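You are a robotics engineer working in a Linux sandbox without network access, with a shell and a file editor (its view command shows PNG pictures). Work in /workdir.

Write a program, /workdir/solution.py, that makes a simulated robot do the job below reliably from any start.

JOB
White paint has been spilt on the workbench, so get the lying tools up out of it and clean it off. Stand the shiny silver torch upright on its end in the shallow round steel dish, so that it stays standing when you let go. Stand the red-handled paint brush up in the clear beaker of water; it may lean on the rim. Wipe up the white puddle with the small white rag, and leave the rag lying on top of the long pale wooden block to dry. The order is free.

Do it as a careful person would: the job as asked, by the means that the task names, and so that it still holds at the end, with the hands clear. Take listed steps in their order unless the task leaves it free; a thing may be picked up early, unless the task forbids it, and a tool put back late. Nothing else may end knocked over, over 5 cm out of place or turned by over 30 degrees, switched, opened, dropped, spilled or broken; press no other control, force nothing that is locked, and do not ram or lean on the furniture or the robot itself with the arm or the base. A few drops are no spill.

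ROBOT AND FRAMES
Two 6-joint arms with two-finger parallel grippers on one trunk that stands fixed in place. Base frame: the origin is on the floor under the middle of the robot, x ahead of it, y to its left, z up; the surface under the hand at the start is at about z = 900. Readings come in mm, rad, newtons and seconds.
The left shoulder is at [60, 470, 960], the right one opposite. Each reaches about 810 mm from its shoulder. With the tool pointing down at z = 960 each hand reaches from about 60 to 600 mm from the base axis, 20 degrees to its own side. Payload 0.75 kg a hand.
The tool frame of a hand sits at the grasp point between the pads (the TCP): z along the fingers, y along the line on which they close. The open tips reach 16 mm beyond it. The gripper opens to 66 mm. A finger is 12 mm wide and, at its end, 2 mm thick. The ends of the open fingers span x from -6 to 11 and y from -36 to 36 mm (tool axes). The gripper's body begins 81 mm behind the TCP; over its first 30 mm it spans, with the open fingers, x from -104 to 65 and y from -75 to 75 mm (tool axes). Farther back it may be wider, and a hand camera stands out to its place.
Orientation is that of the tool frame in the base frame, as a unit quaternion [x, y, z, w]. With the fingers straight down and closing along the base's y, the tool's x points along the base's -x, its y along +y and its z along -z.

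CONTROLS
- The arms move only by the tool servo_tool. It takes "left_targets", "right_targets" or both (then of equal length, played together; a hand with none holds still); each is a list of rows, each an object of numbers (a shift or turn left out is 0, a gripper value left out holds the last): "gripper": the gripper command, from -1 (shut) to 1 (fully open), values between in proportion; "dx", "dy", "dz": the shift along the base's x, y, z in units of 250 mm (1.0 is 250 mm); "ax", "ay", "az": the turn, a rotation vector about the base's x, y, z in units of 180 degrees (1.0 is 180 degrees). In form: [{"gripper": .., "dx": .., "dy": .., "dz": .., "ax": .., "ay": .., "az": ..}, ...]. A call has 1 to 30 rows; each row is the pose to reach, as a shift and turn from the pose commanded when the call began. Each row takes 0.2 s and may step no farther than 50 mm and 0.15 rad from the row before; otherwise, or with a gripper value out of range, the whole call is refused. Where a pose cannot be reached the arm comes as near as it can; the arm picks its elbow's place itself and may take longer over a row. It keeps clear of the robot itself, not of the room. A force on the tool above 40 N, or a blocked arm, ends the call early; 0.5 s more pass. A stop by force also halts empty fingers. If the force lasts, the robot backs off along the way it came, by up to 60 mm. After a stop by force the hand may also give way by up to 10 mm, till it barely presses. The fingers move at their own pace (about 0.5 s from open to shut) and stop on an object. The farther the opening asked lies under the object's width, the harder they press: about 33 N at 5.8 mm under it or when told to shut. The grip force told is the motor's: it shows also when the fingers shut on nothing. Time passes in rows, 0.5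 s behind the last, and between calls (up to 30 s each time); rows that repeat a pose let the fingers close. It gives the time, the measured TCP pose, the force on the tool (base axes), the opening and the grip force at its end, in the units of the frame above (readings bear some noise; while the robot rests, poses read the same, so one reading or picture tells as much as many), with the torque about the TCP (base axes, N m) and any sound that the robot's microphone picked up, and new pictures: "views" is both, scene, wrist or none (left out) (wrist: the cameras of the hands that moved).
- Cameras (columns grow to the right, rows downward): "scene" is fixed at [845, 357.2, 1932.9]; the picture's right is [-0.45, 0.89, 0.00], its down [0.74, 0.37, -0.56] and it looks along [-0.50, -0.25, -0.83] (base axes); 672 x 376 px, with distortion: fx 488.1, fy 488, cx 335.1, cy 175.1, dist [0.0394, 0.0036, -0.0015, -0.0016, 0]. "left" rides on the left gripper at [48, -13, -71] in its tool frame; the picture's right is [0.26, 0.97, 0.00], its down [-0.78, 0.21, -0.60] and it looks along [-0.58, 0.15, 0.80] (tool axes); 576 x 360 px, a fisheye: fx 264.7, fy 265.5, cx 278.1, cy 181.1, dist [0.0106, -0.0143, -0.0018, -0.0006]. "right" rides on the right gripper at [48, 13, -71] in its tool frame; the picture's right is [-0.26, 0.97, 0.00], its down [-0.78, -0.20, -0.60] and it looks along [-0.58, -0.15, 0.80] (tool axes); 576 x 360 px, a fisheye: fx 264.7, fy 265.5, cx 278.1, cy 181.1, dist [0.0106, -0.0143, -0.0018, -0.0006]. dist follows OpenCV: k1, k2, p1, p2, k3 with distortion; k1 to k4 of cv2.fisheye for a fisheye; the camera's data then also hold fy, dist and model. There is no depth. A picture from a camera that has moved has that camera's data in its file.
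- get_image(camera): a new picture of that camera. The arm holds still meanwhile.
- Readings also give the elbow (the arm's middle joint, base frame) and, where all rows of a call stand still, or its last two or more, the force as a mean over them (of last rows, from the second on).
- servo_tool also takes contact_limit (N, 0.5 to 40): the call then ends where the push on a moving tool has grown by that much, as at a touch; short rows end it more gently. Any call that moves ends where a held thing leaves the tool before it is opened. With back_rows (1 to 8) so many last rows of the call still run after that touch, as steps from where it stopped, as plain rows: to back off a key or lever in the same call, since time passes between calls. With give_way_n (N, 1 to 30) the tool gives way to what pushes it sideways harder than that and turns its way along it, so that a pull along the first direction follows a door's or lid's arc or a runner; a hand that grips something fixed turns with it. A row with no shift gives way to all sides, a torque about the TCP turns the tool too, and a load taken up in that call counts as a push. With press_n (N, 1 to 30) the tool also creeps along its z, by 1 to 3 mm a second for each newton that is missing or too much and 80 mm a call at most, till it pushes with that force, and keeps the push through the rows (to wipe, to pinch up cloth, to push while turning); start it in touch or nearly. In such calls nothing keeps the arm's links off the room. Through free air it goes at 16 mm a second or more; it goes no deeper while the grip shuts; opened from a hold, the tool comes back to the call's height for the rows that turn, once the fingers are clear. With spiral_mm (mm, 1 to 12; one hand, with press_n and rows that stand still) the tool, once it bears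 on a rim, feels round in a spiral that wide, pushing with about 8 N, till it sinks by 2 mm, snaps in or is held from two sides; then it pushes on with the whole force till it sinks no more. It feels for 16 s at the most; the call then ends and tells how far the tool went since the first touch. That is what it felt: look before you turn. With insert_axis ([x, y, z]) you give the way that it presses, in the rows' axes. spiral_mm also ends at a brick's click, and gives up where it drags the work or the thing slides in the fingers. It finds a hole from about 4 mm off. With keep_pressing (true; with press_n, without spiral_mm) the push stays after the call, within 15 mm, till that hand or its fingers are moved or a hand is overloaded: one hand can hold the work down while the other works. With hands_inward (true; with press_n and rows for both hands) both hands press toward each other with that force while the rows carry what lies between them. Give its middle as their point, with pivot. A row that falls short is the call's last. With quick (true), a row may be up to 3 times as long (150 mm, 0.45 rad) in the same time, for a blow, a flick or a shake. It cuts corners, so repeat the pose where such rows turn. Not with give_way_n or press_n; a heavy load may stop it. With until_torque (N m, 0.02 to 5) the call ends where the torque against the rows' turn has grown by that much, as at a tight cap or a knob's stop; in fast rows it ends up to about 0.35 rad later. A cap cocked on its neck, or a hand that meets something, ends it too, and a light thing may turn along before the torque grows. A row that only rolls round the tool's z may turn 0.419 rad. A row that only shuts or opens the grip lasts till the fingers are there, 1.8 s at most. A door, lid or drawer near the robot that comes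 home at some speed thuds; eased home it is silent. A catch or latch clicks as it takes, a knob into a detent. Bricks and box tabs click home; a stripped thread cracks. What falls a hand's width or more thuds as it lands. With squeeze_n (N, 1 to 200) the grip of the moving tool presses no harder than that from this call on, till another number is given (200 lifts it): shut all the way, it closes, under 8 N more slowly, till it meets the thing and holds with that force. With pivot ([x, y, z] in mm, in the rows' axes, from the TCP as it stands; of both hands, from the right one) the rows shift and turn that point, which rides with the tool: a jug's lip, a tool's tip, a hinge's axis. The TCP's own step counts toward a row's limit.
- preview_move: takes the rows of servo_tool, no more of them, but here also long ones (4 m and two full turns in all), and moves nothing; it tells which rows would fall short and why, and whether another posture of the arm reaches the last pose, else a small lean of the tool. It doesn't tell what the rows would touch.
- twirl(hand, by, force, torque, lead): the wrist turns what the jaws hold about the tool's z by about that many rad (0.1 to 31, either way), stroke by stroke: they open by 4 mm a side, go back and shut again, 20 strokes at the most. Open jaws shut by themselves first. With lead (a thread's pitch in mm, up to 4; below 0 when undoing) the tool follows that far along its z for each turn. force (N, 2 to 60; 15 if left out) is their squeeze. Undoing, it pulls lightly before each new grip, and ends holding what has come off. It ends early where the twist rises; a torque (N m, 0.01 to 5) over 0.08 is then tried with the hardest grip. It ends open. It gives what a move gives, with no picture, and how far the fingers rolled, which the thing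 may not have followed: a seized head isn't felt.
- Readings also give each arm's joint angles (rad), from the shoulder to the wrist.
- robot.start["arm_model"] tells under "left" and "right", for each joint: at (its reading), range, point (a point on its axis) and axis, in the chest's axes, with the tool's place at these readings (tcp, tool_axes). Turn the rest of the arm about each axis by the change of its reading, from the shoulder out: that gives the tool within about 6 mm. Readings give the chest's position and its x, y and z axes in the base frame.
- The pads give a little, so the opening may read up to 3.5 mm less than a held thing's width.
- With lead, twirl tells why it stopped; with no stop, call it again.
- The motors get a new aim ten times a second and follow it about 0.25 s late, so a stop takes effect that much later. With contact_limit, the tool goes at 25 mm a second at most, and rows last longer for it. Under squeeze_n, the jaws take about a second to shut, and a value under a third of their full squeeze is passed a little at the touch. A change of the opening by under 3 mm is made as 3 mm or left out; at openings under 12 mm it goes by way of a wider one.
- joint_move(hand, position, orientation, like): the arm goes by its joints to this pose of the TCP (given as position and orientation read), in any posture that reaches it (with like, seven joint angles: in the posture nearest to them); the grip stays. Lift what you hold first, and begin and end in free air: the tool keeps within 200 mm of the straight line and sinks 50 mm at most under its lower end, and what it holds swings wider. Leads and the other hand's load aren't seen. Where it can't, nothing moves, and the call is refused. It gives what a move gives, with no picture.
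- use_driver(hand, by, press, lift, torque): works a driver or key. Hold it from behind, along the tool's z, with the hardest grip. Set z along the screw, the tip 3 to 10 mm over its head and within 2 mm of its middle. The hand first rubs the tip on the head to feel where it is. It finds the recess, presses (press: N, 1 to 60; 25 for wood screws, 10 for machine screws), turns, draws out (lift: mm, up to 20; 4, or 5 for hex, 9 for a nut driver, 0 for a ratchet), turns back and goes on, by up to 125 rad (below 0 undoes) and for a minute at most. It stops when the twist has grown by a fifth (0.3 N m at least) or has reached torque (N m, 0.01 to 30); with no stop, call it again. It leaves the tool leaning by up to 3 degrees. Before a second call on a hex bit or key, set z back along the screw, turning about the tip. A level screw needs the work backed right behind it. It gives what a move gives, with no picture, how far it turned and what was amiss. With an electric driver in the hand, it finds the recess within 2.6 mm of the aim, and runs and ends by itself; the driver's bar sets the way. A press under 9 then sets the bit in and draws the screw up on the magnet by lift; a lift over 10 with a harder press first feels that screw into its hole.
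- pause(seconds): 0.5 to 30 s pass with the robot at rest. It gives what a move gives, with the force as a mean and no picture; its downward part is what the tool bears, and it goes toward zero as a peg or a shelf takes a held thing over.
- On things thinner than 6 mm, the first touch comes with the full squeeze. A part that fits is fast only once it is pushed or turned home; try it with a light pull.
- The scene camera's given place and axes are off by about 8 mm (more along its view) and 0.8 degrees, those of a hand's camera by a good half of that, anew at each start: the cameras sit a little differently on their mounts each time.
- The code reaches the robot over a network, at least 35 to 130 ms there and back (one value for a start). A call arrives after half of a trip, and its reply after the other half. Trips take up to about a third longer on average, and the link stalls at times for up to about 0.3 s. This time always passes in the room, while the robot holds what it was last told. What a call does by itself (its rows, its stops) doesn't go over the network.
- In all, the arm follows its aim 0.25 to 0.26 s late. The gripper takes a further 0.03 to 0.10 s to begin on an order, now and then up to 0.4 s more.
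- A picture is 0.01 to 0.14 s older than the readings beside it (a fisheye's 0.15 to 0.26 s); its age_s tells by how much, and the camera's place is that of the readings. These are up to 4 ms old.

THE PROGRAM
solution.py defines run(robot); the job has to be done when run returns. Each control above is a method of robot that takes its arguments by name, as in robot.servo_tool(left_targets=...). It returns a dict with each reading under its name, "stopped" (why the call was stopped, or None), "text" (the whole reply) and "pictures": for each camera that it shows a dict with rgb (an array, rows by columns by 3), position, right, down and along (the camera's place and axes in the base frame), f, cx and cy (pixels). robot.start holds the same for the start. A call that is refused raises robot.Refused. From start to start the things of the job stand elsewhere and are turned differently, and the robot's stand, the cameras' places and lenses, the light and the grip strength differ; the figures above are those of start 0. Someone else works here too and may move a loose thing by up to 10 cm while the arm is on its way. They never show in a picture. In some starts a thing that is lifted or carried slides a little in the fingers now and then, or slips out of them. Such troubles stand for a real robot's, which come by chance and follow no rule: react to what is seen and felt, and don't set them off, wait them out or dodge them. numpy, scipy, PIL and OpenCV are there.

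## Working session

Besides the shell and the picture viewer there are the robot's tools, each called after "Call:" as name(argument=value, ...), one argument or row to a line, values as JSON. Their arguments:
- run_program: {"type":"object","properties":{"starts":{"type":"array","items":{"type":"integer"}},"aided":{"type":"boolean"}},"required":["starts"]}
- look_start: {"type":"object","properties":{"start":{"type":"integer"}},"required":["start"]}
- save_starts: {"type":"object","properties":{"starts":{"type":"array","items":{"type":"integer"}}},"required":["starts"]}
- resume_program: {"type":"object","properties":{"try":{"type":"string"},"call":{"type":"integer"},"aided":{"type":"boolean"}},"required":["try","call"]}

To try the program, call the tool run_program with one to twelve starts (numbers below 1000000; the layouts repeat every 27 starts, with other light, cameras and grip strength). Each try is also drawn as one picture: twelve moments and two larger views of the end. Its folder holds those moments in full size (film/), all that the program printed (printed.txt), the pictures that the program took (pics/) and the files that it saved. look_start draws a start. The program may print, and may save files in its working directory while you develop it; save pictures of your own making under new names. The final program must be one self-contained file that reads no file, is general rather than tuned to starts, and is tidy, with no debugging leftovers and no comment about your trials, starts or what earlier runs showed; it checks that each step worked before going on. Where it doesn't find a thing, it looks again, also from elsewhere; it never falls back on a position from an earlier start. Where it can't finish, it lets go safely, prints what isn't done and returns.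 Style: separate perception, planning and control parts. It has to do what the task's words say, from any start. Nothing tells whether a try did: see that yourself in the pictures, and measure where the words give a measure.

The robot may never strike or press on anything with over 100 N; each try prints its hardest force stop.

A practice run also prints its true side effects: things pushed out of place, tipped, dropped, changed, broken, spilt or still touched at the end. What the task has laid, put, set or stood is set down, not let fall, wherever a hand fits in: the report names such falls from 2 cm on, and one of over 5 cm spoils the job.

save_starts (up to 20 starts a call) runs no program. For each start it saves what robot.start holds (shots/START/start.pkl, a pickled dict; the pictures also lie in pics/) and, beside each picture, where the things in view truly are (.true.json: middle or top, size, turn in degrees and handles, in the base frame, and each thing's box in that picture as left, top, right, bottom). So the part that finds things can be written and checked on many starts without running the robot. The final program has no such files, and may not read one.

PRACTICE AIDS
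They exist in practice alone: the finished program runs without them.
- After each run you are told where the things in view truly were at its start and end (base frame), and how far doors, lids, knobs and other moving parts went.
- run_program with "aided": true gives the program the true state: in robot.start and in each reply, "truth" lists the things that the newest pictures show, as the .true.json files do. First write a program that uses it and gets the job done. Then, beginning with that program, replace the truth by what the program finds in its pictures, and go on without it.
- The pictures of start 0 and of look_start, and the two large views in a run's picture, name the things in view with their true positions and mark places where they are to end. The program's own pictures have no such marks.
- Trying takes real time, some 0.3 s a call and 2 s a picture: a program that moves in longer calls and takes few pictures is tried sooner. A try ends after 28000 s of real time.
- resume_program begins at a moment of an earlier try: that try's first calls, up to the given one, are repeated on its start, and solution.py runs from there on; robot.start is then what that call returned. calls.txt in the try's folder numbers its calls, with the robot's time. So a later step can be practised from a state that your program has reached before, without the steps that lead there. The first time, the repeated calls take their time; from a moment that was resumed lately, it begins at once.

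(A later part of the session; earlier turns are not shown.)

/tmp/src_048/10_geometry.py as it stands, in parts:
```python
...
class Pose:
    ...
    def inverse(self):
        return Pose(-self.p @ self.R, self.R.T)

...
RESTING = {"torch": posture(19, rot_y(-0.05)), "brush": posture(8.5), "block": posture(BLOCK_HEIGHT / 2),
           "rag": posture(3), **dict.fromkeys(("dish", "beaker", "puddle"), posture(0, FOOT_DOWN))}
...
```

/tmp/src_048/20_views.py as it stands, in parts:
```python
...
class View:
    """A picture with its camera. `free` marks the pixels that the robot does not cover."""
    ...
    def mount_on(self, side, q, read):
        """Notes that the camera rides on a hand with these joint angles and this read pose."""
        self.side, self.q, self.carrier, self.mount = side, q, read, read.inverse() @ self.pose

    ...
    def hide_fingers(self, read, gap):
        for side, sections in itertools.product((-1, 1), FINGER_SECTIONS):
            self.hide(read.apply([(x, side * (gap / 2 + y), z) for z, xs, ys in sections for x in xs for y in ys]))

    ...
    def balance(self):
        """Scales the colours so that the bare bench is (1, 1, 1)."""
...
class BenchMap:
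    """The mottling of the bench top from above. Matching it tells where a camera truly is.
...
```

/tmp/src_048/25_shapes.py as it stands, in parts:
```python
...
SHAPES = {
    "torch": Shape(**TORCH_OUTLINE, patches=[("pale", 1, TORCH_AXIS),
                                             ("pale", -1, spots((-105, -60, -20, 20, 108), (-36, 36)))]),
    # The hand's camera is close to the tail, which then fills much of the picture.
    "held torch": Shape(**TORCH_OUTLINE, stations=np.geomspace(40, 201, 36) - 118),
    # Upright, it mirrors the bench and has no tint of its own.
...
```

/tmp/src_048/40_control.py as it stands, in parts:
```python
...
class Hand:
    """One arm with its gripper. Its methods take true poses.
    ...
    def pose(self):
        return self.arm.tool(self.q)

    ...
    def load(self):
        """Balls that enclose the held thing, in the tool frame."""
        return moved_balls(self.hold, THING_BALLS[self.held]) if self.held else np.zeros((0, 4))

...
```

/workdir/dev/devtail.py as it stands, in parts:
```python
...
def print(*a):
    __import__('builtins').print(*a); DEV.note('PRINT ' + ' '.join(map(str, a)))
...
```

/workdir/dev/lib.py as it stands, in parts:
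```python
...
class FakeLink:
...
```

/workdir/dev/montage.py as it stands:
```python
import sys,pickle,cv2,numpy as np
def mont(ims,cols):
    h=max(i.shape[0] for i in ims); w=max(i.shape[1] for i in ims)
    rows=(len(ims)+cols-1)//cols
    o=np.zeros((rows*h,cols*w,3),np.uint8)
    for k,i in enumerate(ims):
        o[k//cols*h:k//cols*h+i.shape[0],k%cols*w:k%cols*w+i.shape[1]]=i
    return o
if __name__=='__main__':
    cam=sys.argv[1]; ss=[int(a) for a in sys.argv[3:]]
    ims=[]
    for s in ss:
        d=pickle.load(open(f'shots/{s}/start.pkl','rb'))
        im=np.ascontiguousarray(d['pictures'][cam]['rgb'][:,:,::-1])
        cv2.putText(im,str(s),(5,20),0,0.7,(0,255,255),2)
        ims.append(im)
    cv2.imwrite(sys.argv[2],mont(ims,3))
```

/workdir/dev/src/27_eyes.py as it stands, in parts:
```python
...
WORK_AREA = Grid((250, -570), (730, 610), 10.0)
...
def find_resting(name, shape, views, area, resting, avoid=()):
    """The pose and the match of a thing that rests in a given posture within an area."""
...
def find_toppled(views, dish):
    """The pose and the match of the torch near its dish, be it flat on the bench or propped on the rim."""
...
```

Call:
run_program(
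  starts=[95,96,97,98,99,100],
)

```text
start 95: the program ran to its end; ended at 944 s after 415 calls; force stops 0; side effects: none; picture: runs/056_start95/film.png
truly, at the start (base frame, mm): torch middle [389.0, 179.0, 922.0], turned 39.0 degrees; steel parts dish middle [636.0, 98.0, 921.0], turned -90.0 degrees; paint brush middle [382.0, -374.0, 908.0], turned 11.0 degrees; water beaker middle [505.0, -151.0, 960.0], turned 83.0 degrees; white rag middle [545.0, 241.0, 903.0], its own corners [[492.0, 257.0, 903.0], [564.0, 193.0, 903.0], [597.0, 223.0, 903.0], [525.0, 287.0, 903.0]], 100% lying open; maple offcut middle [448.0, 488.0, 910.0], turned 77.0 degrees; guitar neck middle [154.0, -771.0, 992.0], turned -21.0 degrees; inner neck holder bar middle [209.0, -807.0, 1020.0], turned to -0.0 degrees (shut 0.0, open 110.0); sanding block middle [578.0, -539.0, 910.0], turned -42.0 degrees; high E guitar string middle [274.0, -824.0, 944.0]; B guitar string middle [250.0, -821.0, 941.0]; G guitar string middle [232.0, -815.0, 933.0]; outer neck holder bar middle [45.0, -746.0, 980.0], turned to 0.6 degrees (shut 0.0, open 110.0); D guitar string middle [227.0, -820.0, 930.0]; A guitar string middle [232.0, -833.0, 932.0]; low E guitar string middle [242.0, -842.0, 934.0]
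truly, at the end (base frame, mm): torch middle [631.0, 103.0, 996.0], turned -42.0 degrees; steel parts dish middle [636.0, 98.0, 921.0], turned -90.0 degrees; paint brush middle [525.0, -134.0, 1002.0], turned -138.0 degrees; water beaker middle [505.0, -151.0, 960.0], turned 83.0 degrees; white rag middle [451.0, 497.0, 924.0], its own corners [[440.0, 545.0, 923.0], [420.0, 469.0, 923.0], [452.0, 448.0, 923.0], [481.0, 530.0, 923.0]], 94% lying open; maple offcut middle [448.0, 488.0, 910.0], turned 77.0 degrees; guitar neck middle [154.0, -771.0, 992.0], turned -21.0 degrees; inner neck holder bar middle [209.0, -807.0, 1020.0], turned to -0.0 degrees (shut 0.0, open 110.0); old bridge plate middle [550.0, 500.0, 906.0], turned -90.0 degrees; sanding block middle [578.0, -539.0, 910.0], turned -42.0 degrees; outer neck holder bar middle [45.0, -746.0, 980.0], turned to 0.6 degrees (shut 0.0, open 110.0); high E guitar string middle [274.0, -824.0, 944.0]; B guitar string middle [250.0, -821.0, 941.0]; G guitar string middle [232.0, -815.0, 933.0]; D guitar string middle [227.0, -820.0, 930.0]
truly, parts that move: inner neck holder bar turns from 0 (shut) to 110 (open) degrees: -0 at the start, -0 to -0 on the way, -0 at the end; outer neck holder bar turns from 0 (shut) to 110 (open) degrees: 0.6 at the start, 0.6 to 0.6 on the way, 0.6 at the end; cleaner start key slides from 0 (shut) to 2 (open) mm: -0 at the start, -0 to -0 on the way, -0 at the end; cleaner lid turns from 0 (shut) to 105 (open) degrees: -0 at the start, -0 to -0 on the way, -0 at the end; buffing wheel turns from 0 (shut) to 360 (open) degrees: 0 at the start, 0 to 0 on the way, 0 at the end; buffer power key slides from 0 (shut) to 2 (open) mm: -0 at the start, -0 to -0 on the way, -0 at the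 end; multimeter dial turns from 0 (shut) to 180 (open) degrees: 0 at the start, 0 to 0 on the way, 0 at the end; red tool case lid turns from 0 (shut) to 115 (open) degrees: -0 at the start, -0 to -0 on the way, -0 at the end
Setback: the brush does not sit well in the fingers.
The rag took no more paint: 13% of the puddle's area is left.

start 96: the program ran to its end; ended at 945 s after 459 calls; force stops 0; side effects: none; picture: runs/056_start96/film.png
truly, at the start (base frame, mm): torch middle [298.0, 217.0, 922.0], turned -123.0 degrees; steel parts dish middle [552.0, 38.0, 921.0], turned 95.0 degrees; paint brush middle [391.0, -228.0, 908.0], turned 3.0 degrees; water beaker middle [444.0, -113.0, 960.0], turned 84.0 degrees; white rag middle [495.0, 191.0, 903.0], its own corners [[442.0, 207.0, 903.0], [514.0, 143.0, 903.0], [547.0, 173.0, 903.0], [475.0, 237.0, 903.0]], 100% lying open; maple offcut middle [389.0, 425.0, 910.0], turned 124.0 degrees; sanding block middle [528.0, -589.0, 910.0], turned -42.0 degrees; spare knob middle [622.0, -564.0, 912.0], turned -90.0 degrees; black meter plug middle [597.0, -720.0, 967.0], turned -86.0 degrees; guitar neck middle [104.0, -821.0, 992.0], turned -21.0 degrees; inner neck holder bar middle [159.0, -857.0, 1020.0], turned to -0.0 degrees (shut 0.0, open 110.0); spare knob middle [654.0, -574.0, 912.0], turned -50.0 degrees; red meter plug middle [606.0, -738.0, 967.0], turned -86.0 degrees; old bridge plate middle [500.0, 450.0, 906.0], turned -90.0 degrees
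truly, at the end (base frame, mm): torch middle [550.0, 41.0, 996.0], turned -5.0 degrees; steel parts dish middle [552.0, 38.0, 921.0], turned 95.0 degrees; paint brush middle [453.0, -88.0, 1002.0], turned -109.0 degrees; water beaker middle [444.0, -113.0, 960.0], turned 84.0 degrees; white rag middle [383.0, 430.0, 924.0], its own corners [[343.0, 459.0, 923.0], [378.0, 386.0, 923.0], [419.0, 396.0, 923.0], [383.0, 475.0, 923.0]], 96% lying open; maple offcut middle [389.0, 425.0, 910.0], turned 124.0 degrees; old bridge plate middle [500.0, 450.0, 906.0], turned -90.0 degrees; sanding block middle [528.0, -589.0, 910.0], turned -42.0 degrees; dull control plate middle [590.0, 430.0, 901.0], turned -95.0 degrees; guitar neck middle [104.0, -821.0, 992.0], turned -21.0 degrees; inner neck holder bar middle [159.0, -857.0, 1020.0], turned to -0.0 degrees (shut 0.0, open 110.0)
truly, parts that move: inner neck holder bar turns from 0 (shut) to 110 (open) degrees: -0 at the start, -0 to -0 on the way, -0 at the end; cleaner start key slides from 0 (shut) to 2 (open) mm: -0 at the start, -0 to -0 on the way, -0 at the end; buffer power key slides from 0 (shut) to 2 (open) mm: -0 at the start, -0 to -0 on the way, -0 at the end; buffing wheel turns from 0 (shut) to 360 (open) degrees: 0 at the start, 0 to 0 on the way, 0 at the end; multimeter dial turns from 0 (shut) to 180 (open) degrees: 0 at the start, 0 to 0 on the way, 0 at the end; cleaner lid turns from 0 (shut) to 105 (open) degrees: -0 at the start, -0 to -0 on the way, -0 at the end; kitchen scale tare button slides from 0 (shut) to 2 (open) mm: -0 at the start, -0 to -0 on the way, -0 at the end
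Setback: the torch slipped in the fingers.
Setback: no hand can take the torch to its place.
Setback: no hand can take the torch to its place.
Setback: no hand can take the torch to its place.
Setback: no hand can take the torch to its place.
The rag took no more paint: 25% of the puddle's area is left.

start 97: the program ran to its end; ended at 1003 s after 409 calls; force stops 1, the hardest at 40 N; side effects: none; picture: runs/056_start97/film.png
truly, at the start (base frame, mm): torch middle [434.0, 257.0, 922.0], turned 127.0 degrees; steel parts dish middle [634.0, 44.0, 921.0], turned -10.0 degrees; paint brush middle [526.0, -329.0, 908.0], turned -75.0 degrees; water beaker middle [536.0, -124.0, 960.0], turned 74.0 degrees; white rag middle [595.0, 191.0, 903.0], its own corners [[542.0, 207.0, 903.0], [614.0, 143.0, 903.0], [647.0, 173.0, 903.0], [575.0, 237.0, 903.0]], 100% lying open; maple offcut middle [490.0, 446.0, 910.0], turned 93.0 degrees; old bridge plate middle [600.0, 450.0, 906.0], turned -90.0 degrees; guitar neck middle [204.0, -821.0, 992.0], turned -21.0 degrees; sixth tuning peg middle [36.0, -712.0, 975.0], turned to 0.0 degrees (shut 0.0, open 360.0); inner neck holder bar middle [259.0, -857.0, 1020.0], turned to -0.0 degrees (shut 0.0, open 110.0); fifth tuning peg middle [1.0, -701.0, 966.0], turned to 0.0 degrees (shut 0.0, open 360.0); outer neck holder bar middle [95.0, -796.0, 980.0], turned to 0.6 degrees (shut 0.0, open 110.0); sanding block middle [628.0, -589.0, 910.0], turned -42.0 degrees; fourth tuning peg middle [-34.0, -690.0, 956.0], turned to 0.0 degrees (shut 0.0, open 360.0)
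truly, at the end (base frame, mm): torch middle [631.0, 50.0, 996.0], turned -48.0 degrees; steel parts dish middle [634.0, 44.0, 921.0], turned -10.0 degrees; paint brush middle [549.0, -101.0, 1002.0], turned -119.0 degrees; water beaker middle [536.0, -124.0, 960.0], turned 74.0 degrees; white rag middle [489.0, 457.0, 925.0], its own corners [[466.0, 500.0, 923.0], [466.0, 423.0, 923.0], [500.0, 411.0, 923.0], [509.0, 497.0, 923.0]], 84% lying open; maple offcut middle [490.0, 446.0, 910.0], turned 93.0 degrees; sixth tuning peg middle [36.0, -712.0, 975.0], turned to 0.0 degrees (shut 0.0, open 360.0); guitar neck middle [204.0, -821.0, 992.0], turned -21.0 degrees; inner neck holder bar middle [259.0, -857.0, 1020.0], turned to -0.0 degrees (shut 0.0, open 110.0); fifth tuning peg middle [1.0, -701.0, 966.0], turned to 0.0 degrees (shut 0.0, open 360.0); outer neck holder bar middle [95.0, -796.0, 980.0], turned to 0.6 degrees (shut 0.0, open 110.0)
truly, parts that move: sixth tuning peg turns from 0 (shut) to 360 (open) degrees: 0 at the start, 0 to 0 on the way, 0 at the end; inner neck holder bar turns from 0 (shut) to 110 (open) degrees: -0 at the start, -0 to -0 on the way, -0 at the end; fifth tuning peg turns from 0 (shut) to 360 (open) degrees: 0 at the start, 0 to 0 on the way, 0 at the end; outer neck holder bar turns from 0 (shut) to 110 (open) degrees: 0.6 at the start, 0.6 to 0.6 on the way, 0.6 at the end; fourth tuning peg turns from 0 (shut) to 360 (open) degrees: 0 at the start, 0 to 0 on the way, 0 at the end; cleaner start key slides from 0 (shut) to 2 (open) mm: -0 at the start, -0 to -0 on the way, -0 at the end; buffing wheel turns from 0 (shut) to 360 (open) degrees: 0 at the start, 0 to 0 on the way, 0 at the end; cleaner lid turns from 0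 (shut) to 105 (open) degrees: -0 at the start, -0 to -0 on the way, -0 at the end
The rag took no more paint: 15% of the puddle's area is left.

start 98: the program ran to its end; ended at 880 s after 388 calls; force stops 0; side effects: none; picture: runs/056_start98/film.png
truly, at the start (base frame, mm): torch middle [424.0, 138.0, 922.0], turned 16.0 degrees; steel parts dish middle [646.0, 87.0, 921.0], turned 16.0 degrees; paint brush middle [444.0, -400.0, 908.0], turned 87.0 degrees; water beaker middle [547.0, -80.0, 960.0], turned -107.0 degrees; white rag middle [595.0, 241.0, 903.0], its own corners [[542.0, 257.0, 903.0], [614.0, 193.0, 903.0], [647.0, 223.0, 903.0], [575.0, 287.0, 903.0]], 100% lying open; maple offcut middle [464.0, 431.0, 910.0], turned 50.0 degrees; guitar neck middle [204.0, -771.0, 992.0], turned -21.0 degrees; inner neck holder bar middle [259.0, -807.0, 1020.0], turned to -0.0 degrees (shut 0.0, open 110.0); sixth tuning peg middle [36.0, -662.0, 975.0], turned to 0.0 degrees (shut 0.0, open 360.0); outer neck holder bar middle [95.0, -746.0, 980.0], turned to 0.6 degrees (shut 0.0, open 110.0); G guitar string middle [282.0, -815.0, 933.0]; B guitar string middle [300.0, -821.0, 941.0]; high E guitar string middle [324.0, -824.0, 944.0]; sanding block middle [628.0, -539.0, 910.0], turned -42.0 degrees; D guitar string middle [277.0, -820.0, 930.0]; A guitar string middle [282.0, -833.0, 932.0]
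truly, at the end (base frame, mm): torch middle [642.0, 89.0, 996.0], turned -44.0 degrees; steel parts dish middle [646.0, 87.0, 921.0], turned 16.0 degrees; paint brush middle [572.0, -70.0, 1002.0], turned -159.0 degrees; water beaker middle [547.0, -80.0, 960.0], turned -107.0 degrees; white rag middle [460.0, 424.0, 924.0], its own corners [[452.0, 376.0, 923.0], [502.0, 440.0, 923.0], [473.0, 468.0, 923.0], [419.0, 404.0, 923.0]], 90% lying open; maple offcut middle [464.0, 431.0, 910.0], turned 50.0 degrees; guitar neck middle [204.0, -771.0, 992.0], turned -21.0 degrees; sixth tuning peg middle [36.0, -662.0, 975.0], turned to 0.0 degrees (shut 0.0, open 360.0); inner neck holder bar middle [259.0, -807.0, 1020.0], turned to -0.0 degrees (shut 0.0, open 110.0); outer neck holder bar middle [95.0, -746.0, 980.0], turned to 0.6 degrees (shut 0.0, open 110.0); G guitar string middle [282.0, -815.0, 933.0]; B guitar string middle [300.0, -821.0, 941.0]; high E guitar string middle [324.0, -824.0, 944.0]; D guitar string middle [277.0, -820.0, 930.0]; A guitar string middle [282.0, -833.0, 932.0]
truly, parts that move: inner neck holder bar turns from 0 (shut) to 110 (open) degrees: -0 at the start, -0 to -0 on the way, -0 at the end; sixth tuning peg turns from 0 (shut) to 360 (open) degrees: 0 at the start, 0 to 0 on the way, 0 at the end; outer neck holder bar turns from 0 (shut) to 110 (open) degrees: 0.6 at the start, 0.6 to 0.6 on the way, 0.6 at the end; cleaner start key slides from 0 (shut) to 2 (open) mm: -0 at the start, -0 to -0 on the way, -0 at the end; cleaner lid turns from 0 (shut) to 105 (open) degrees: -0 at the start, -0 to -0 on the way, -0 at the end; buffing wheel turns from 0 (shut) to 360 (open) degrees: 0 at the start, 0 to 0 on the way, 0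 at the end; kitchen scale tare button slides from 0 (shut) to 2 (open) mm: -0 at the start, -0 to -0 on the way, -0 at the end; fifth tuning peg turns from 0 (shut) to 360 (open) degrees: 0 at the start, 0 to 0 on the way, 0 at the end
The rag took no more paint: 12% of the puddle's area is left.

start 99: the program ran to its end; ended at 798 s after 364 calls; force stops 0; side effects: none; picture: runs/056_start99/film.png
truly, at the start (base frame, mm): torch middle [455.0, 114.0, 922.0], turned -89.0 degrees; steel parts dish middle [598.0, 99.0, 921.0], turned 101.0 degrees; paint brush middle [428.0, -389.0, 908.0], turned 176.0 degrees; water beaker middle [512.0, -140.0, 960.0], turned -21.0 degrees; white rag middle [545.0, 241.0, 903.0], its own corners [[492.0, 257.0, 903.0], [564.0, 193.0, 903.0], [597.0, 223.0, 903.0], [525.0, 287.0, 903.0]], 100% lying open; maple offcut middle [390.0, 522.0, 910.0], turned -20.0 degrees; guitar neck middle [154.0, -771.0, 992.0], turned -21.0 degrees; inner neck holder bar middle [209.0, -807.0, 1020.0], turned to -0.0 degrees (shut 0.0, open 110.0); sanding block middle [578.0, -539.0, 910.0], turned -42.0 degrees; sixth tuning peg middle [-14.0, -662.0, 975.0], turned to 0.0 degrees (shut 0.0, open 360.0); high E guitar string middle [274.0, -824.0, 944.0]; B guitar string middle [250.0, -821.0, 941.0]; G guitar string middle [232.0, -815.0, 933.0]; D guitar string middle [227.0, -820.0, 930.0]; A guitar string middle [232.0, -833.0, 932.0]; low E guitar string middle [242.0, -842.0, 934.0]
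truly, at the end (base frame, mm): torch middle [593.0, 104.0, 996.0], turned -6.0 degrees; steel parts dish middle [598.0, 99.0, 921.0], turned 101.0 degrees; paint brush middle [538.0, -135.0, 1002.0], turned -169.0 degrees; water beaker middle [512.0, -140.0, 960.0], turned -21.0 degrees; white rag middle [381.0, 521.0, 925.0], its own corners [[332.0, 518.0, 923.0], [407.0, 486.0, 923.0], [428.0, 521.0, 923.0], [352.0, 556.0, 923.0]], 83% lying open; maple offcut middle [390.0, 522.0, 910.0], turned -20.0 degrees; guitar neck middle [154.0, -771.0, 992.0], turned -21.0 degrees; inner neck holder bar middle [209.0, -807.0, 1020.0], turned to -0.0 degrees (shut 0.0, open 110.0); old bridge plate middle [550.0, 500.0, 906.0], turned -90.0 degrees; sixth tuning peg middle [-14.0, -662.0, 975.0], turned to 0.0 degrees (shut 0.0, open 360.0); sanding block middle [578.0, -539.0, 910.0], turned -42.0 degrees; outer neck holder bar middle [45.0, -746.0, 980.0], turned to 0.6 degrees (shut 0.0, open 110.0); high E guitar string middle [274.0, -824.0, 944.0]; B guitar string middle [250.0, -821.0, 941.0]; G guitar string middle [232.0, -815.0, 933.0]; D guitar string middle [227.0, -820.0, 930.0]
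truly, parts that move: inner neck holder bar turns from 0 (shut) to 110 (open) degrees: -0 at the start, -0 to -0 on the way, -0 at the end; sixth tuning peg turns from 0 (shut) to 360 (open) degrees: 0 at the start, 0 to 0 on the way, 0 at the end; fifth tuning peg turns from 0 (shut) to 360 (open) degrees: 0 at the start, 0 to 0 on the way, 0 at the end; cleaner start key slides from 0 (shut) to 2 (open) mm: -0 at the start, -0 to -0 on the way, -0 at the end; cleaner lid turns from 0 (shut) to 105 (open) degrees: -0 at the start, -0 to -0 on the way, -0 at the end; buffing wheel turns from 0 (shut) to 360 (open) degrees: 0 at the start, 0 to 0 on the way, 0 at the end; buffer power key slides from 0 (shut) to 2 (open) mm: -0 at the start, -0 to -0 on the way, -0 at the end; kitchen scale tare button slides from 0 (shut) to 2 (open) mm: -0 at the start, -0 to -0 on the way, -0 at the end
The rag took no more paint: 10% of the puddle's area is left.

start 100: the program ran to its end; ended at 760 s after 343 calls; force stops 0; side effects: none; picture: runs/056_start100/film.png
truly, at the start (base frame, mm): torch middle [369.0, 57.0, 922.0], turned -88.0 degrees; steel parts dish middle [490.0, 30.0, 921.0], turned -90.0 degrees; paint brush middle [421.0, -292.0, 908.0], turned 62.0 degrees; water beaker middle [460.0, -120.0, 960.0], turned -90.0 degrees; white rag middle [495.0, 191.0, 903.0], its own corners [[442.0, 207.0, 903.0], [514.0, 143.0, 903.0], [547.0, 173.0, 903.0], [475.0, 237.0, 903.0]], 100% lying open; maple offcut middle [321.0, 304.0, 910.0], turned -76.0 degrees; old bridge plate middle [500.0, 450.0, 906.0], turned -90.0 degrees; sanding block middle [528.0, -589.0, 910.0], turned -42.0 degrees; dull control plate middle [590.0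, 430.0, 901.0], turned -95.0 degrees; black meter plug middle [597.0, -720.0, 967.0], turned -86.0 degrees; guitar neck middle [104.0, -821.0, 992.0], turned -21.0 degrees; inner neck holder bar middle [159.0, -857.0, 1020.0], turned to -0.0 degrees (shut 0.0, open 110.0); spare knob middle [654.0, -574.0, 912.0], turned -50.0 degrees; red meter plug middle [606.0, -738.0, 967.0], turned -86.0 degrees
truly, at the end (base frame, mm): torch middle [481.0, 29.0, 996.0], turned -9.0 degrees; steel parts dish middle [490.0, 30.0, 921.0], turned -90.0 degrees; paint brush middle [486.0, -116.0, 1002.0], turned -172.0 degrees; water beaker middle [460.0, -120.0, 960.0], turned -90.0 degrees; white rag middle [320.0, 313.0, 924.0], its own corners [[293.0, 354.0, 923.0], [302.0, 273.0, 923.0], [342.0, 270.0, 923.0], [335.0, 356.0, 923.0]], 100% lying open; maple offcut middle [321.0, 304.0, 910.0], turned -76.0 degrees; old bridge plate middle [500.0, 450.0, 906.0], turned -90.0 degrees; sanding block middle [528.0, -589.0, 910.0], turned -42.0 degrees; dull control plate middle [590.0, 430.0, 901.0], turned -95.0 degrees; guitar neck middle [104.0, -821.0, 992.0], turned -21.0 degrees; inner neck holder bar middle [159.0, -857.0, 1020.0], turned to -0.0 degrees (shut 0.0, open 110.0)
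truly, parts that move: inner neck holder bar turns from 0 (shut) to 110 (open) degrees: -0 at the start, -0 to -0 on the way, -0 at the end; cleaner start key slides from 0 (shut) to 2 (open) mm: -0 at the start, -0 to -0 on the way, -0 at the end; cleaner lid turns from 0 (shut) to 105 (open) degrees: -0 at the start, -0 to -0 on the way, -0 at the end; buffing wheel turns from 0 (shut) to 360 (open) degrees: 0 at the start, 0 to 0 on the way, 0 at the end; kitchen scale tare button slides from 0 (shut) to 2 (open) mm: -0 at the start, -0 to -0 on the way, -0 at the end; buffer power key slides from 0 (shut) to 2 (open) mm: -0 at the start, -0 to -0 on the way, -0 at the end; peg winder handle turns from 0 (shut) to 360 (open) degrees: 0 at the start, 0 to 0 on the way, 0 at the end
The rag took no more paint: 15% of the puddle's area is left.
```

View /workdir/runs/056_start96/film.png

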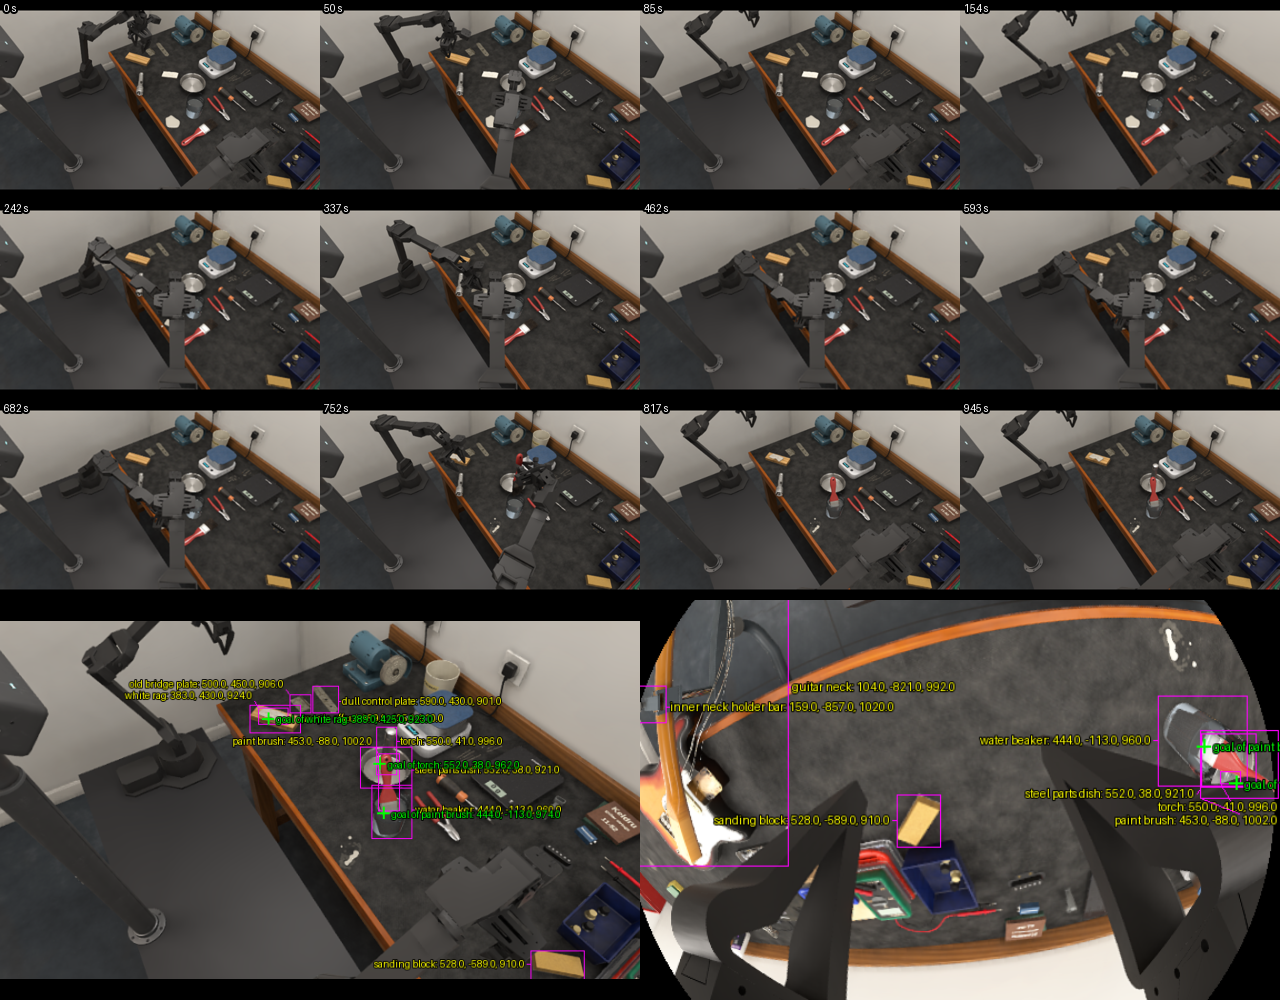

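```bash
cd /workdir; ls runs/056_start96/pics | grep png | head -60 | tr '\n' ' '; echo; grep -n -i "stop\|force" runs/056_start97/calls.txt | head; cat dev/offline.py; head -c 600 runs/056_start96/pics/$(ls runs/056_start96/pics | grep json | sed -n 20p)
```

```text
000_left.png 000_right.png 000_scene.png 007_scene.png 010_left.png 014_left.png 018_right.png 022_right.png 029_left.png 033_left.png 034_scene.png 038_left.png 042_left.png 062_scene.png 065_left.png 069_left.png 074_right.png 077_right.png 084_scene.png 087_left.png 090_left.png 095_right.png 099_right.png 105_scene.png 108_left.png 111_left.png 116_right.png 119_right.png 125_left.png 128_left.png 141_right.png 142_scene.png 166_right.png 167_scene.png 188_right.png 189_scene.png 213_right.png 214_scene.png 237_right.png 238_scene.png 249_right.png 250_scene.png 261_right.png 262_scene.png 273_right.png 274_scene.png 285_right.png 286_scene.png 298_right.png 299_scene.png 312_right.png 313_scene.png 325_right.png 326_scene.png 331_left.png 332_right.png 333_scene.png 345_left.png 351_right.png 354_right.png 
# offline.py RUN : replays a log through the solution.py that made it, to time and measure it
import sys,pickle,resource,os,time
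run=os.path.abspath(sys.argv[1]); log=pickle.load(open(run+'/log.pkl','rb'))
class Robot:
    start=log[0][2]; i=0
    class Refused(Exception): pass
    def __getattr__(s,name):
        def call(**k):
            s.i+=1
            if s.i>=len(log) or log[s.i][0]!=name: raise ZeroDivisionError
            return log[s.i][2]
        return call
src=open(sys.argv[2] if len(sys.argv)>2 else run+'/solution.py').read()
os.makedirs('/tmp/off',exist_ok=True); os.chdir('/tmp/off')
print('before',resource.getrusage(0).ru_maxrss//1024)
import types; m=types.ModuleType('sol'); sys.modules['sol']=m; exec(compile(src,'sol','exec'),m.__dict__); r=Robot(); m.run(r)
print('calls',r.i,'of',len(log),'maxrss MB',resource.getrusage(0).ru_maxrss//1024,'cpu',time.process_time())
{"position": [300.4, 373.7, 1264.9], "right": [-0.2708, 0.9622, 0.0283], "down": [0.744, 0.1905, 0.6404], "along": [0.6109, 0.1945, -0.7675], "f": 264.7, "cx": 278.1, "cy": 181.1, "fy": 265.5, "dist": [0.0106, -0.0143, -0.0018, -0.0006], "model": "fisheye", "age_s": 0.184}
```

```bash
cd /workdir; cat dev/tplan4.py; cat > /tmp/t60.py <<'E'
exec(open('/workdir/dev/lib.py').read())
run='/workdir/runs/056_start96/pics/'
def view(n):
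    j=json.load(open(run+n+'.json')); j['rgb']=cv2.imread(run+n+'.png')[...,::-1]; v=View(j)
    side=n.split('_')[1]
    if side!='scene':
        s=pickle.load(open('/workdir/shots/0/start.pkl','rb')); h=Hand(FakeLink(s),side); m=h.read.inverse()@View(s['pictures'][side]).pose
        read=v.pose@m.inverse(); v.mount_on(side,h.q,read); v.hide_fingers(read,66)
    v.balance(); return v
names=sorted(f[:-4] for f in __import__('os').listdir(run) if f.endswith('png'))
for i,n in enumerate(names):
    if 'scene' in n and [x.split('_')[1] for x in names[i+1:i+5]]==['left','left','right','right']:
        vs=[view(x) for x in names[i:i+5]]; BenchMap(vs)
        P,m=find_resting('torch',SHAPES['torch'],vs,WORK_AREA,RESTING['torch']); D,_=find_resting('dish',SHAPES['dish'],vs,WORK_AREA,RESTING['dish']); T,mt=find_toppled(vs,D)
        print(n,P.p,round(math.degrees(P.yaw)),round(m,2),D.p,'toppled',T.p,round(mt,2))
E
python /tmp/t60.py
```

```text
exec(open('/workdir/dev/tplan3.py').read().split("if __name__")[0])
from multiprocessing import Pool
name,turn=sys.argv[1],float(sys.argv[2])
def best(T,thing,seq): return min([(*plan_grasp(planner(T,s,name),name,thing,seq),s) for s in SIDES],key=cost_of)
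def one(k):
    rng=np.random.default_rng(k); T=things(k%27); U=moved(T,name,rng,turn); edge=T['rag'].p[0]-240
    seq=partial(standing_options,name,U[GOALS[name]]); d=best(U,U[name],seq)[0]
    if d<DETOUR_COST: return k,d,None,U[name]
    e=Eyes(None,{}); e.first_seen=T; e.things=U
    e.map=type('M',(),{'bare':lambda s,p:(p[:,0]>edge+15)&(p[:,0]<edge+400)&(np.abs(p[:,1])<520)&(length(p[:,:2]-T['rag'].p[:2])>40)&(length(p[:,:2]-T['puddle'].p[:2])>35)})()
    others=Obstacles(U,arm_balls('left',PARK['left']),(name,))
    places=[(best(U,p,seq)[0],p) for p in places_near(name,U[name],others) if e.has_room(name,p)]
    return k,d,(best(U,U[name],partial(moving_options,places))[0] if places else math.inf,len(places)),U[name]
cv2.setNumThreads(1)
with Pool(2) as p: R=p.map(one,range(int(sys.argv[3])),1)
print('direct',sum(r[2] is None for r in R),'of',len(R))
for k,d,m,P in R:
    if m: print(' %d:%s y%.0f direct %.0f detour %.0f n%d'%(k%27,P.p[:2].astype(int),math.degrees(P.yaw),d,*m),'<<<' if min(d,m[0]+18)>45 else '')
007_scene [309.2 226.7 919. ] -123 0.61 [556.   34.6 900. ] toppled [709.2  83.7 940. ] 0.44
062_scene [300.1 215.6 919. ] -124 0.66 [558.   36.2 900. ] toppled [707.1  89.  943.3] 0.44
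084_scene [301.3 214.5 919. ] -124 0.7 [554.1  33.8 900. ] toppled [722.   74.6 933.2] 0.43
105_scene [299.9 214.4 919. ] -124 0.61 [555.9  34.4 900. ] toppled [709.   83.6 940. ] 0.44
400_scene [298.4 215.1 919. ] -124 0.67 [556.9  36.2 900. ] toppled [706.1  88.8 943. ] 0.44
418_scene [301.4 214.4 919. ] -124 0.7 [555.1  34.3 900. ] toppled [712.5  68.  939.5] 0.37
485_scene [583.1 417.8 919. ] -97 0.52 [556.6  34.9 900. ] toppled [711.4  81.9 938.5] 0.42
```

```bash
cd /workdir; cat dev/exp/topple.py | head -30; grep -l "Job.lower\|topple" runs/*/solution.py | xargs grep -l "^Job\.\|^_lower\|^def topple\|^_stand" | head; ls dev/t*.py | tr '\n' ' '; grep -l find_toppled dev/t*.py
```

```text
_oc = Job.open_chores
Job.open_chores = lambda self: {k: v for k, v in _oc(self).items() if 'torch' in k}
_lower = Job.lower; DONE = []
def lower(self, hand, placing):
    _lower(self, hand, placing)
    if not DONE:
        DONE.append(1)
        foot = placing.thing.apply((83, 0, 0)); k = 1 + int(abs(self.eyes.things['dish'].p[1])) % 2
        hand.slide(hand.pose.shifted(12 * UP), step=4)
        axis = hand.pose.R[:, 1] if k == 0 else np.cross(UP, hand.pose.R[:, 1]) * (1 if k == 1 else -1)
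        for a in (0.45, 0.4, -0.45, -0.4):
            T = Pose(foot) @ Pose((0, 0, 0), turn_matrix(a * axis)) @ Pose(-foot) @ hand.pose
            if not math.isinf(self.planner(hand).cost(T)): break
        hand.slide(T, step=6)
Job.lower = lower
wrap(globals(), 'find_toppled', lambda r, views, dish: DEV.note('toppled m%.2f%s' % (r[1], DEV.versus('torch', r[0]))))
runs/037_start17/solution.py
runs/037_start18/solution.py
runs/037_start19/solution.py
runs/037_start20/solution.py
runs/038_start21/solution.py
runs/038_start22/solution.py
runs/038_start23/solution.py
runs/038_start24/solution.py
runs/039_start21/solution.py
runs/039_start24/solution.py
dev/t1.py dev/t10.py dev/t11.py dev/t12.py dev/t13.py dev/t14.py dev/t15.py dev/t16.py dev/t17.py dev/t18.py dev/t19.py dev/t2.py dev/t20.py dev/t21.py dev/t22.py dev/t23.py dev/t24.py dev/t25.py dev/t26.py dev/t27.py dev/t28.py dev/t29.py dev/t3.py dev/t30.py dev/t31.py dev/t32.py dev/t33.py dev/t4.py dev/t40.py dev/t41.py dev/t42.py dev/t43.py dev/t44.py dev/t46.py dev/t5.py dev/t6.py dev/t7.py dev/t8.py dev/t9.py dev/tplan.py dev/tplan2.py dev/tplan3.py dev/tplan4.py dev/truth_table.py 
```

```bash
cd /workdir; cat dev/src/27_eyes.py
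```

```text
# ======================================================================================
# Perception: what is where
# ======================================================================================

WORK_AREA = Grid((250, -570), (730, 610), 10.0)
# The turn after which a thing looks the same again; 0 for a round one.
PERIODS = {"torch": FULL_TURN, "brush": FULL_TURN, "block": math.pi, "rag": math.pi,
           "dish": 0, "beaker": 0, "puddle": 0}
# How well a shape has to match to count as found. The margin comes on top for a thing not seen before.
LEAST_MATCH = {"torch": 0.45, "brush": 0.5, "block": 0.48, "rag": 0.45, "dish": 0.33, "beaker": 0.28, "puddle": 0.55}
FIRST_SIGHT_MARGIN = 0.08
LEAST_HELD_MATCH = {"torch": 0.19, "brush": 0.36}
LEAST_STANDING_MATCH = {"torch": 0.17, "brush": 0.42}
LEAST_TOPPLED_MATCH = 0.42
# How far a thing can shift crosswise in the fingers and still be held safely.
MOST_CROSS_SHIFT = 12.0
# How far around its last place a thing is sought that someone may have moved.
FARTHEST_MOVE = 130.0


def level_moves(step, turn):
    return np.array([(step, 0, 0, 0, 0, 0), (0, step, 0, 0, 0, 0), (0, 0, 0, 0, 0, turn)], float)


def find_resting(name, shape, views, area, resting, avoid=()):
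    """The pose and the match of a thing that rests in a given posture within an area."""
    places = area.at_height(resting.p[2])
    tint = sum(Clues.of(view).at(shape.patches[0][0], view.project(places), 2.0) for view in views)
    for point in avoid:
        tint[length((places - point)[..., :2]) < 75] = -1
    places = places[tint >= min(0.4 * bool(PERIODS[name]), tint.max())]
    turns = range(max(1, round(PERIODS[name] / 0.15)))
    tries = np.array([(x / area.step, y / area.step, turn) for x, y, _ in places for turn in turns])
    moves = level_moves(area.step, 0.15 * bool(PERIODS[name]))
    return shape.fit(views, resting, moves, tries)


def find_toppled(views, dish):
    """The pose and the match of the torch near its dish, be it flat on the bench or propped on the rim."""
    shape, area = SHAPES["toppled torch"], Grid.around(dish.p, 120, 10.0)
    finds = [find_resting("torch", shape, views, area, resting) for resting in [RESTING["torch"], *TORCH_PROPPED]]
    pose, _ = max(finds, key=lambda found: found[1])
    moves = np.vstack([level_moves(4, 0.05), (*4 * UP, 0, 0, 0), (0, 0, 0, *0.05 * pose.R[:, 1])])
    return shape.fit(views, pose, moves, lattice(1, 1, 1, 2, 2), coarse=3.0)


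def find_held(name, view, tool, hold):
    """The pose in the tool frame, and the match, of a thing that may have slid or swung in the fingers."""
    x, y, z = tool.R.T
    thing = tool @ hold
    # Seen from so close behind, the torch shows little of a slide along its length.
    shape, slide = (SHAPES["held torch"], 2) if name == "torch" else (SHAPES[name], 4)
    shifts = [(*shift, 0, 0, 0) for shift in (slide * thing.R[:, 0], 3 * z, 2 * y)]
    turns = [(*np.cross(turn, thing.p - tool.p), *turn) for turn in (0.05 * y, 0.02 * z, 0.02 * x)]
    pose, match = shape.fit([view.unmasked()], thing, np.array(shifts + turns), lattice(6, 3, 1, 10, 0, 0),
                            coarse=2.0, reluctance=0.007)
    return tool.inverse() @ pose, match


def torch_hangs(views, tool, hold):
    """Tells whether the views fit the torch better swung far round in the fingers, its head hanging down."""
    as_gripped, *swung = (sum(find_held("torch", view, tool, Pose((0, 0, 0), rot_y(swing)) @ hold)[1] for view in views)
                          for swing in (0, 1.0, 1.8))
    return max(swung) > as_gripped + 0.1


def find_standing(name, views, vessel):
    """The pose and the match of the torch standing in the dish, or of the brush leaning in the beaker."""
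    if name == "torch":
        upright = Pose(on_bench(vessel.p, DISH_FLOOR + TORCH_LENGTH / 2), FOOT_DOWN)
        return SHAPES["standing torch"].fit(views, upright, level_moves(4, 0)[:2], lattice(11, 11), coarse=3.0)
    upright = Pose(on_bench(vessel.p, BRUSH_LENGTH / 2 - 4), FOOT_DOWN)
    moves = np.diag((8, 8, 4, 0.14, 0.14, 0.4)) + np.array(
        [(0,) * 6] * 3 + [(0, -8, 0, 0, 0, 0), (8, 0, 0, 0, 0, 0), (0,) * 6])
    return SHAPES["brush"].fit(views, upright, moves, lattice(1, 1, 0, 4, 4, 4))


class Paint:
    """Where thick paint lies around a point. A thin film can glare in one view, so all views must agree."""

    REACH, STEP = 70.0, 1.5

    def __init__(self, views, centre):
        self.points = Grid.around(centre, self.REACH, self.STEP).at_height(BENCH)
        near = length(self.points - on_bench(centre)) < self.REACH
        seen, bare = np.zeros((2, *near.shape), bool)
        for view in views:
            shade, free = view.sample([view.colour.min(axis=2), view.free], self.points)
            free = near & (free > 0.99)
            white = max(np.max(blurred(shade * free, 1.5)), 2.2)
            seen |= free
            bare |= free & (shade < 1 + 0.55 * (white - 1))
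        self.thick = grown(grown(seen & ~bare, -1), 1)
        self.in_sight = seen[near].mean() > 0.75
        self.area = self.thick.sum() * self.STEP ** 2

    def heart(self, avoid):
        """The point with the most paint around it, if possible away from the given ones."""
        amount = blurred(self.thick.astype(np.float32), 7) * self.thick
        for point in avoid:
            amount[length(self.points - point) < 18] *= 0.3
        return self.points.reshape(-1, 3)[np.argmax(amount)]


class Eyes:
    """Takes pictures and keeps what is known of the bench: its map, and where the things are."""

    def __init__(self, link, hands):
        self.link, self.hands = link, hands
        self.map = self.scene_camera = self.first_views = None
        self.shapes = dict(SHAPES)
        self.learned_at, self.things, self.first_seen = {}, {}, {}
        self.handled, self.placed = set(), set()

    def look(self, *cameras):
        """New views with their cameras' true poses. One from a hand also improves that arm's calibration."""
        self.link.rest()
        return [self._view(camera) for camera in cameras]

    def _view(self, camera):
        view, own = View(self.link.picture(camera)), self.hands.get(camera)
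        if own is not None:
            view.mount_on(own.side, own.q, own.read)
            view.hide_fingers(own.read, own.gap)
            view.carry_to(own.arm.carrier(own.q))
        elif self.scene_camera is not None:
            view.carry_to(self.scene_camera)
        for hand in self.hands.values():
            view.hide_balls(moved_balls(hand.pose, hand.load) if hand is own else hand.balls() + (0, 0, 0, 8))
        view.balance()
        if own is not None and self.map is not None and self.map.register(view):
            self._learn(view)
        return view

    def _learn(self, view):
        if np.abs(view.q - self.learned_at.get(view.side, math.inf)).max() > 0.02:
            self.hands[view.side].arm.learn(view.q, view.carrier)
            self.learned_at[view.side] = view.q

    def take_stock(self, scene, hand_views):
        """Finds all things anew in views of the whole bench, and notes which ones are in their places.

        Returns False if the views do not fit together.
        """
        views = [scene] + hand_views
        if self.map is None:
            bench_map = BenchMap(views)
            if not bench_map.sound:
                return False
            self.map, self.scene_camera, self.first_views = bench_map, scene.carrier, views
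            for view in hand_views:
                self._learn(view)
        for name, goal in GOALS.items():
            if not (name in self.placed and self.check_placed(name, views)):
                if not (self.confirm(goal, views) or self.search(goal, views)):
                    self.things.pop(goal, None)
                if not any(find(name, views) for find in (self.check_placed, self._search_toppled, self.search)):
                    self.things.pop(name, None)
        if "puddle" not in self.things:
            self.search("puddle", views, avoid=[pose.p for pose in self.things.values()])
        for view in self.first_views:
            view.clues = None
        return True

    def _search_toppled(self, name, views):
        """Tells whether the thing is the torch, and has toppled onto the rim of its dish."""
        if name != "torch" or name not in self.handled or "dish" not in self.things:
            return False
        pose, match = find_toppled(views, self.things["dish"])
        toppled = match >= LEAST_TOPPLED_MATCH and pose.p[2] > RESTING[name].p[2] + 10
        self.shapes[name] = SHAPES["toppled torch" if toppled else name]
        if toppled:
            self.things[name] = pose
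        return toppled

    def search(self, name, views, area=WORK_AREA, resting=None, avoid=()):
        """Seeks a resting thing, passing over look-alikes that were there all along. Tells whether it was found."""
        shape, look_alikes = self.shapes[name], list(avoid)
        for _ in range(4):
            pose, match = find_resting(name, shape, views, area, resting or RESTING[name], look_alikes)
            if match < LEAST_MATCH[name] + FIRST_SIGHT_MARGIN * (name not in self.first_seen):
                break
            if (pose.distance_to(self.first_seen.setdefault(name, pose)) < 50
                    or match > shape.match(self.first_views, pose.p[None], pose.R[None], 2.0)[0] + 0.15):
                self.things[name] = pose
                return True
            look_alikes.append(pose.p)
        return False

    def confirm(self, name, views):
        """Tells whether a resting thing is still about where it was, and refines its pose."""
        known = self.things.get(name)
        if known is None:
            return False
        resting = Pose(known.p * UP, rot_z(-known.yaw) @ known.R)
        pose, match = find_resting(name, self.shapes[name], views, Grid.around(known.p, 10, 10.0), resting)
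        if PERIODS[name] == math.pi and pose.angle_to(known) > math.pi / 2:
            pose = pose @ Pose((0, 0, 0), rot_z(math.pi))
        # A rag that has been pinched keeps no exact shape.
        most_shift, most_turn = (30, 0.45) if name == "rag" else (14, 0.25)
        if match < LEAST_MATCH[name] or pose.distance_to(known) > most_shift or pose.angle_to(known) > most_turn:
            return False
        self.things[name] = pose
        return True

    def confirm_close(self, name, view):
        """Like `confirm`, from so close that an end may be out of sight: the place along its length is kept."""
        known = self.things[name]
        moves = np.array([(*3 * known.R[:, 1], 0, 0, 0), (0, 0, 0, 0, 0, 0.04)])
        pose, match = self.shapes[name].fit([view], known, moves, lattice(3, 3), coarse=3.0)
        if match < 0.8 * LEAST_MATCH[name]:
            return False
        self.things[name] = pose
        return True

    def follow(self, name, views):
        """Brings up to date the pose of a resting thing that someone may have moved. Tells whether it was found."""
        area = Grid.around(self.things[name].p, FARTHEST_MOVE, 10.0)
        return self.confirm(name, views) or self.search(name, views, area)

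    def has_room(self, name, pose):
        """Tells whether the torch or the brush could be laid at a pose.

        The place has to be bare, and to lie between places where things have rested, so that it is on the bench.
        """
        first, reach = self.first_seen[name], np.abs(THING_BALLS[name][:, 0]).max() + 25
        needed = pose.apply(spots(np.linspace(-reach, reach, 25), range(-36, 37, 9)))
        own_place = (np.abs(first.inverse().apply(needed)[:, :2]) < (reach + 10, 40)).all(axis=1)
        rested = cv2.convexHull(np.float32([seen.p[:2] for seen in [self.things[name], *self.first_seen.values()]]))
        return (own_place | self.map.bare(needed)).all() and cv2.pointPolygonTest(rested, tuple(pose.p[:2]), True) > -5

    def check_hold(self, hand, views):
        """Measures how the torch or the brush now sits in the fingers. Tells whether it still sits well.

        The first view is the hand's own.
        """
        hold, match = find_held(hand.held, views[0], hand.pose, hand.first_hold)
        shift = hold.inverse().p - hand.first_hold.inverse().p
        if (match < LEAST_HELD_MATCH[hand.held] or length(shift[1:]) > MOST_CROSS_SHIFT
                or hand.held == "torch" and torch_hangs(views, hand.pose, hand.first_hold)):
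            return False
        hand.hold = hold
        return True

    def check_placed(self, name, views):
        """Tells whether the torch stands in the dish, the brush in the beaker, or the rag lies on the block."""
        self.placed.discard(name)
        goal = self.things.get(GOALS[name])
        if goal is None or name not in self.handled:
            return False
        if name == "rag":
            if (self.search(name, views, Grid.around(goal.p, 50, 10.0), RAG_ON_BLOCK)
                    and (np.abs(goal.inverse().apply(self.things[name].p)[:2]) < (45, 18)).all()):
                self.placed.add(name)
        else:
            pose, match = find_standing(name, views, goal)
            if match >= LEAST_STANDING_MATCH[name]:
                self.things[name] = pose
                self.placed.add(name)
        return name in self.placed

    def note_gripped(self, name):
        self.handled.add(name)
        self.shapes[name] = SHAPES["used rag" if name == "rag" else name]
```

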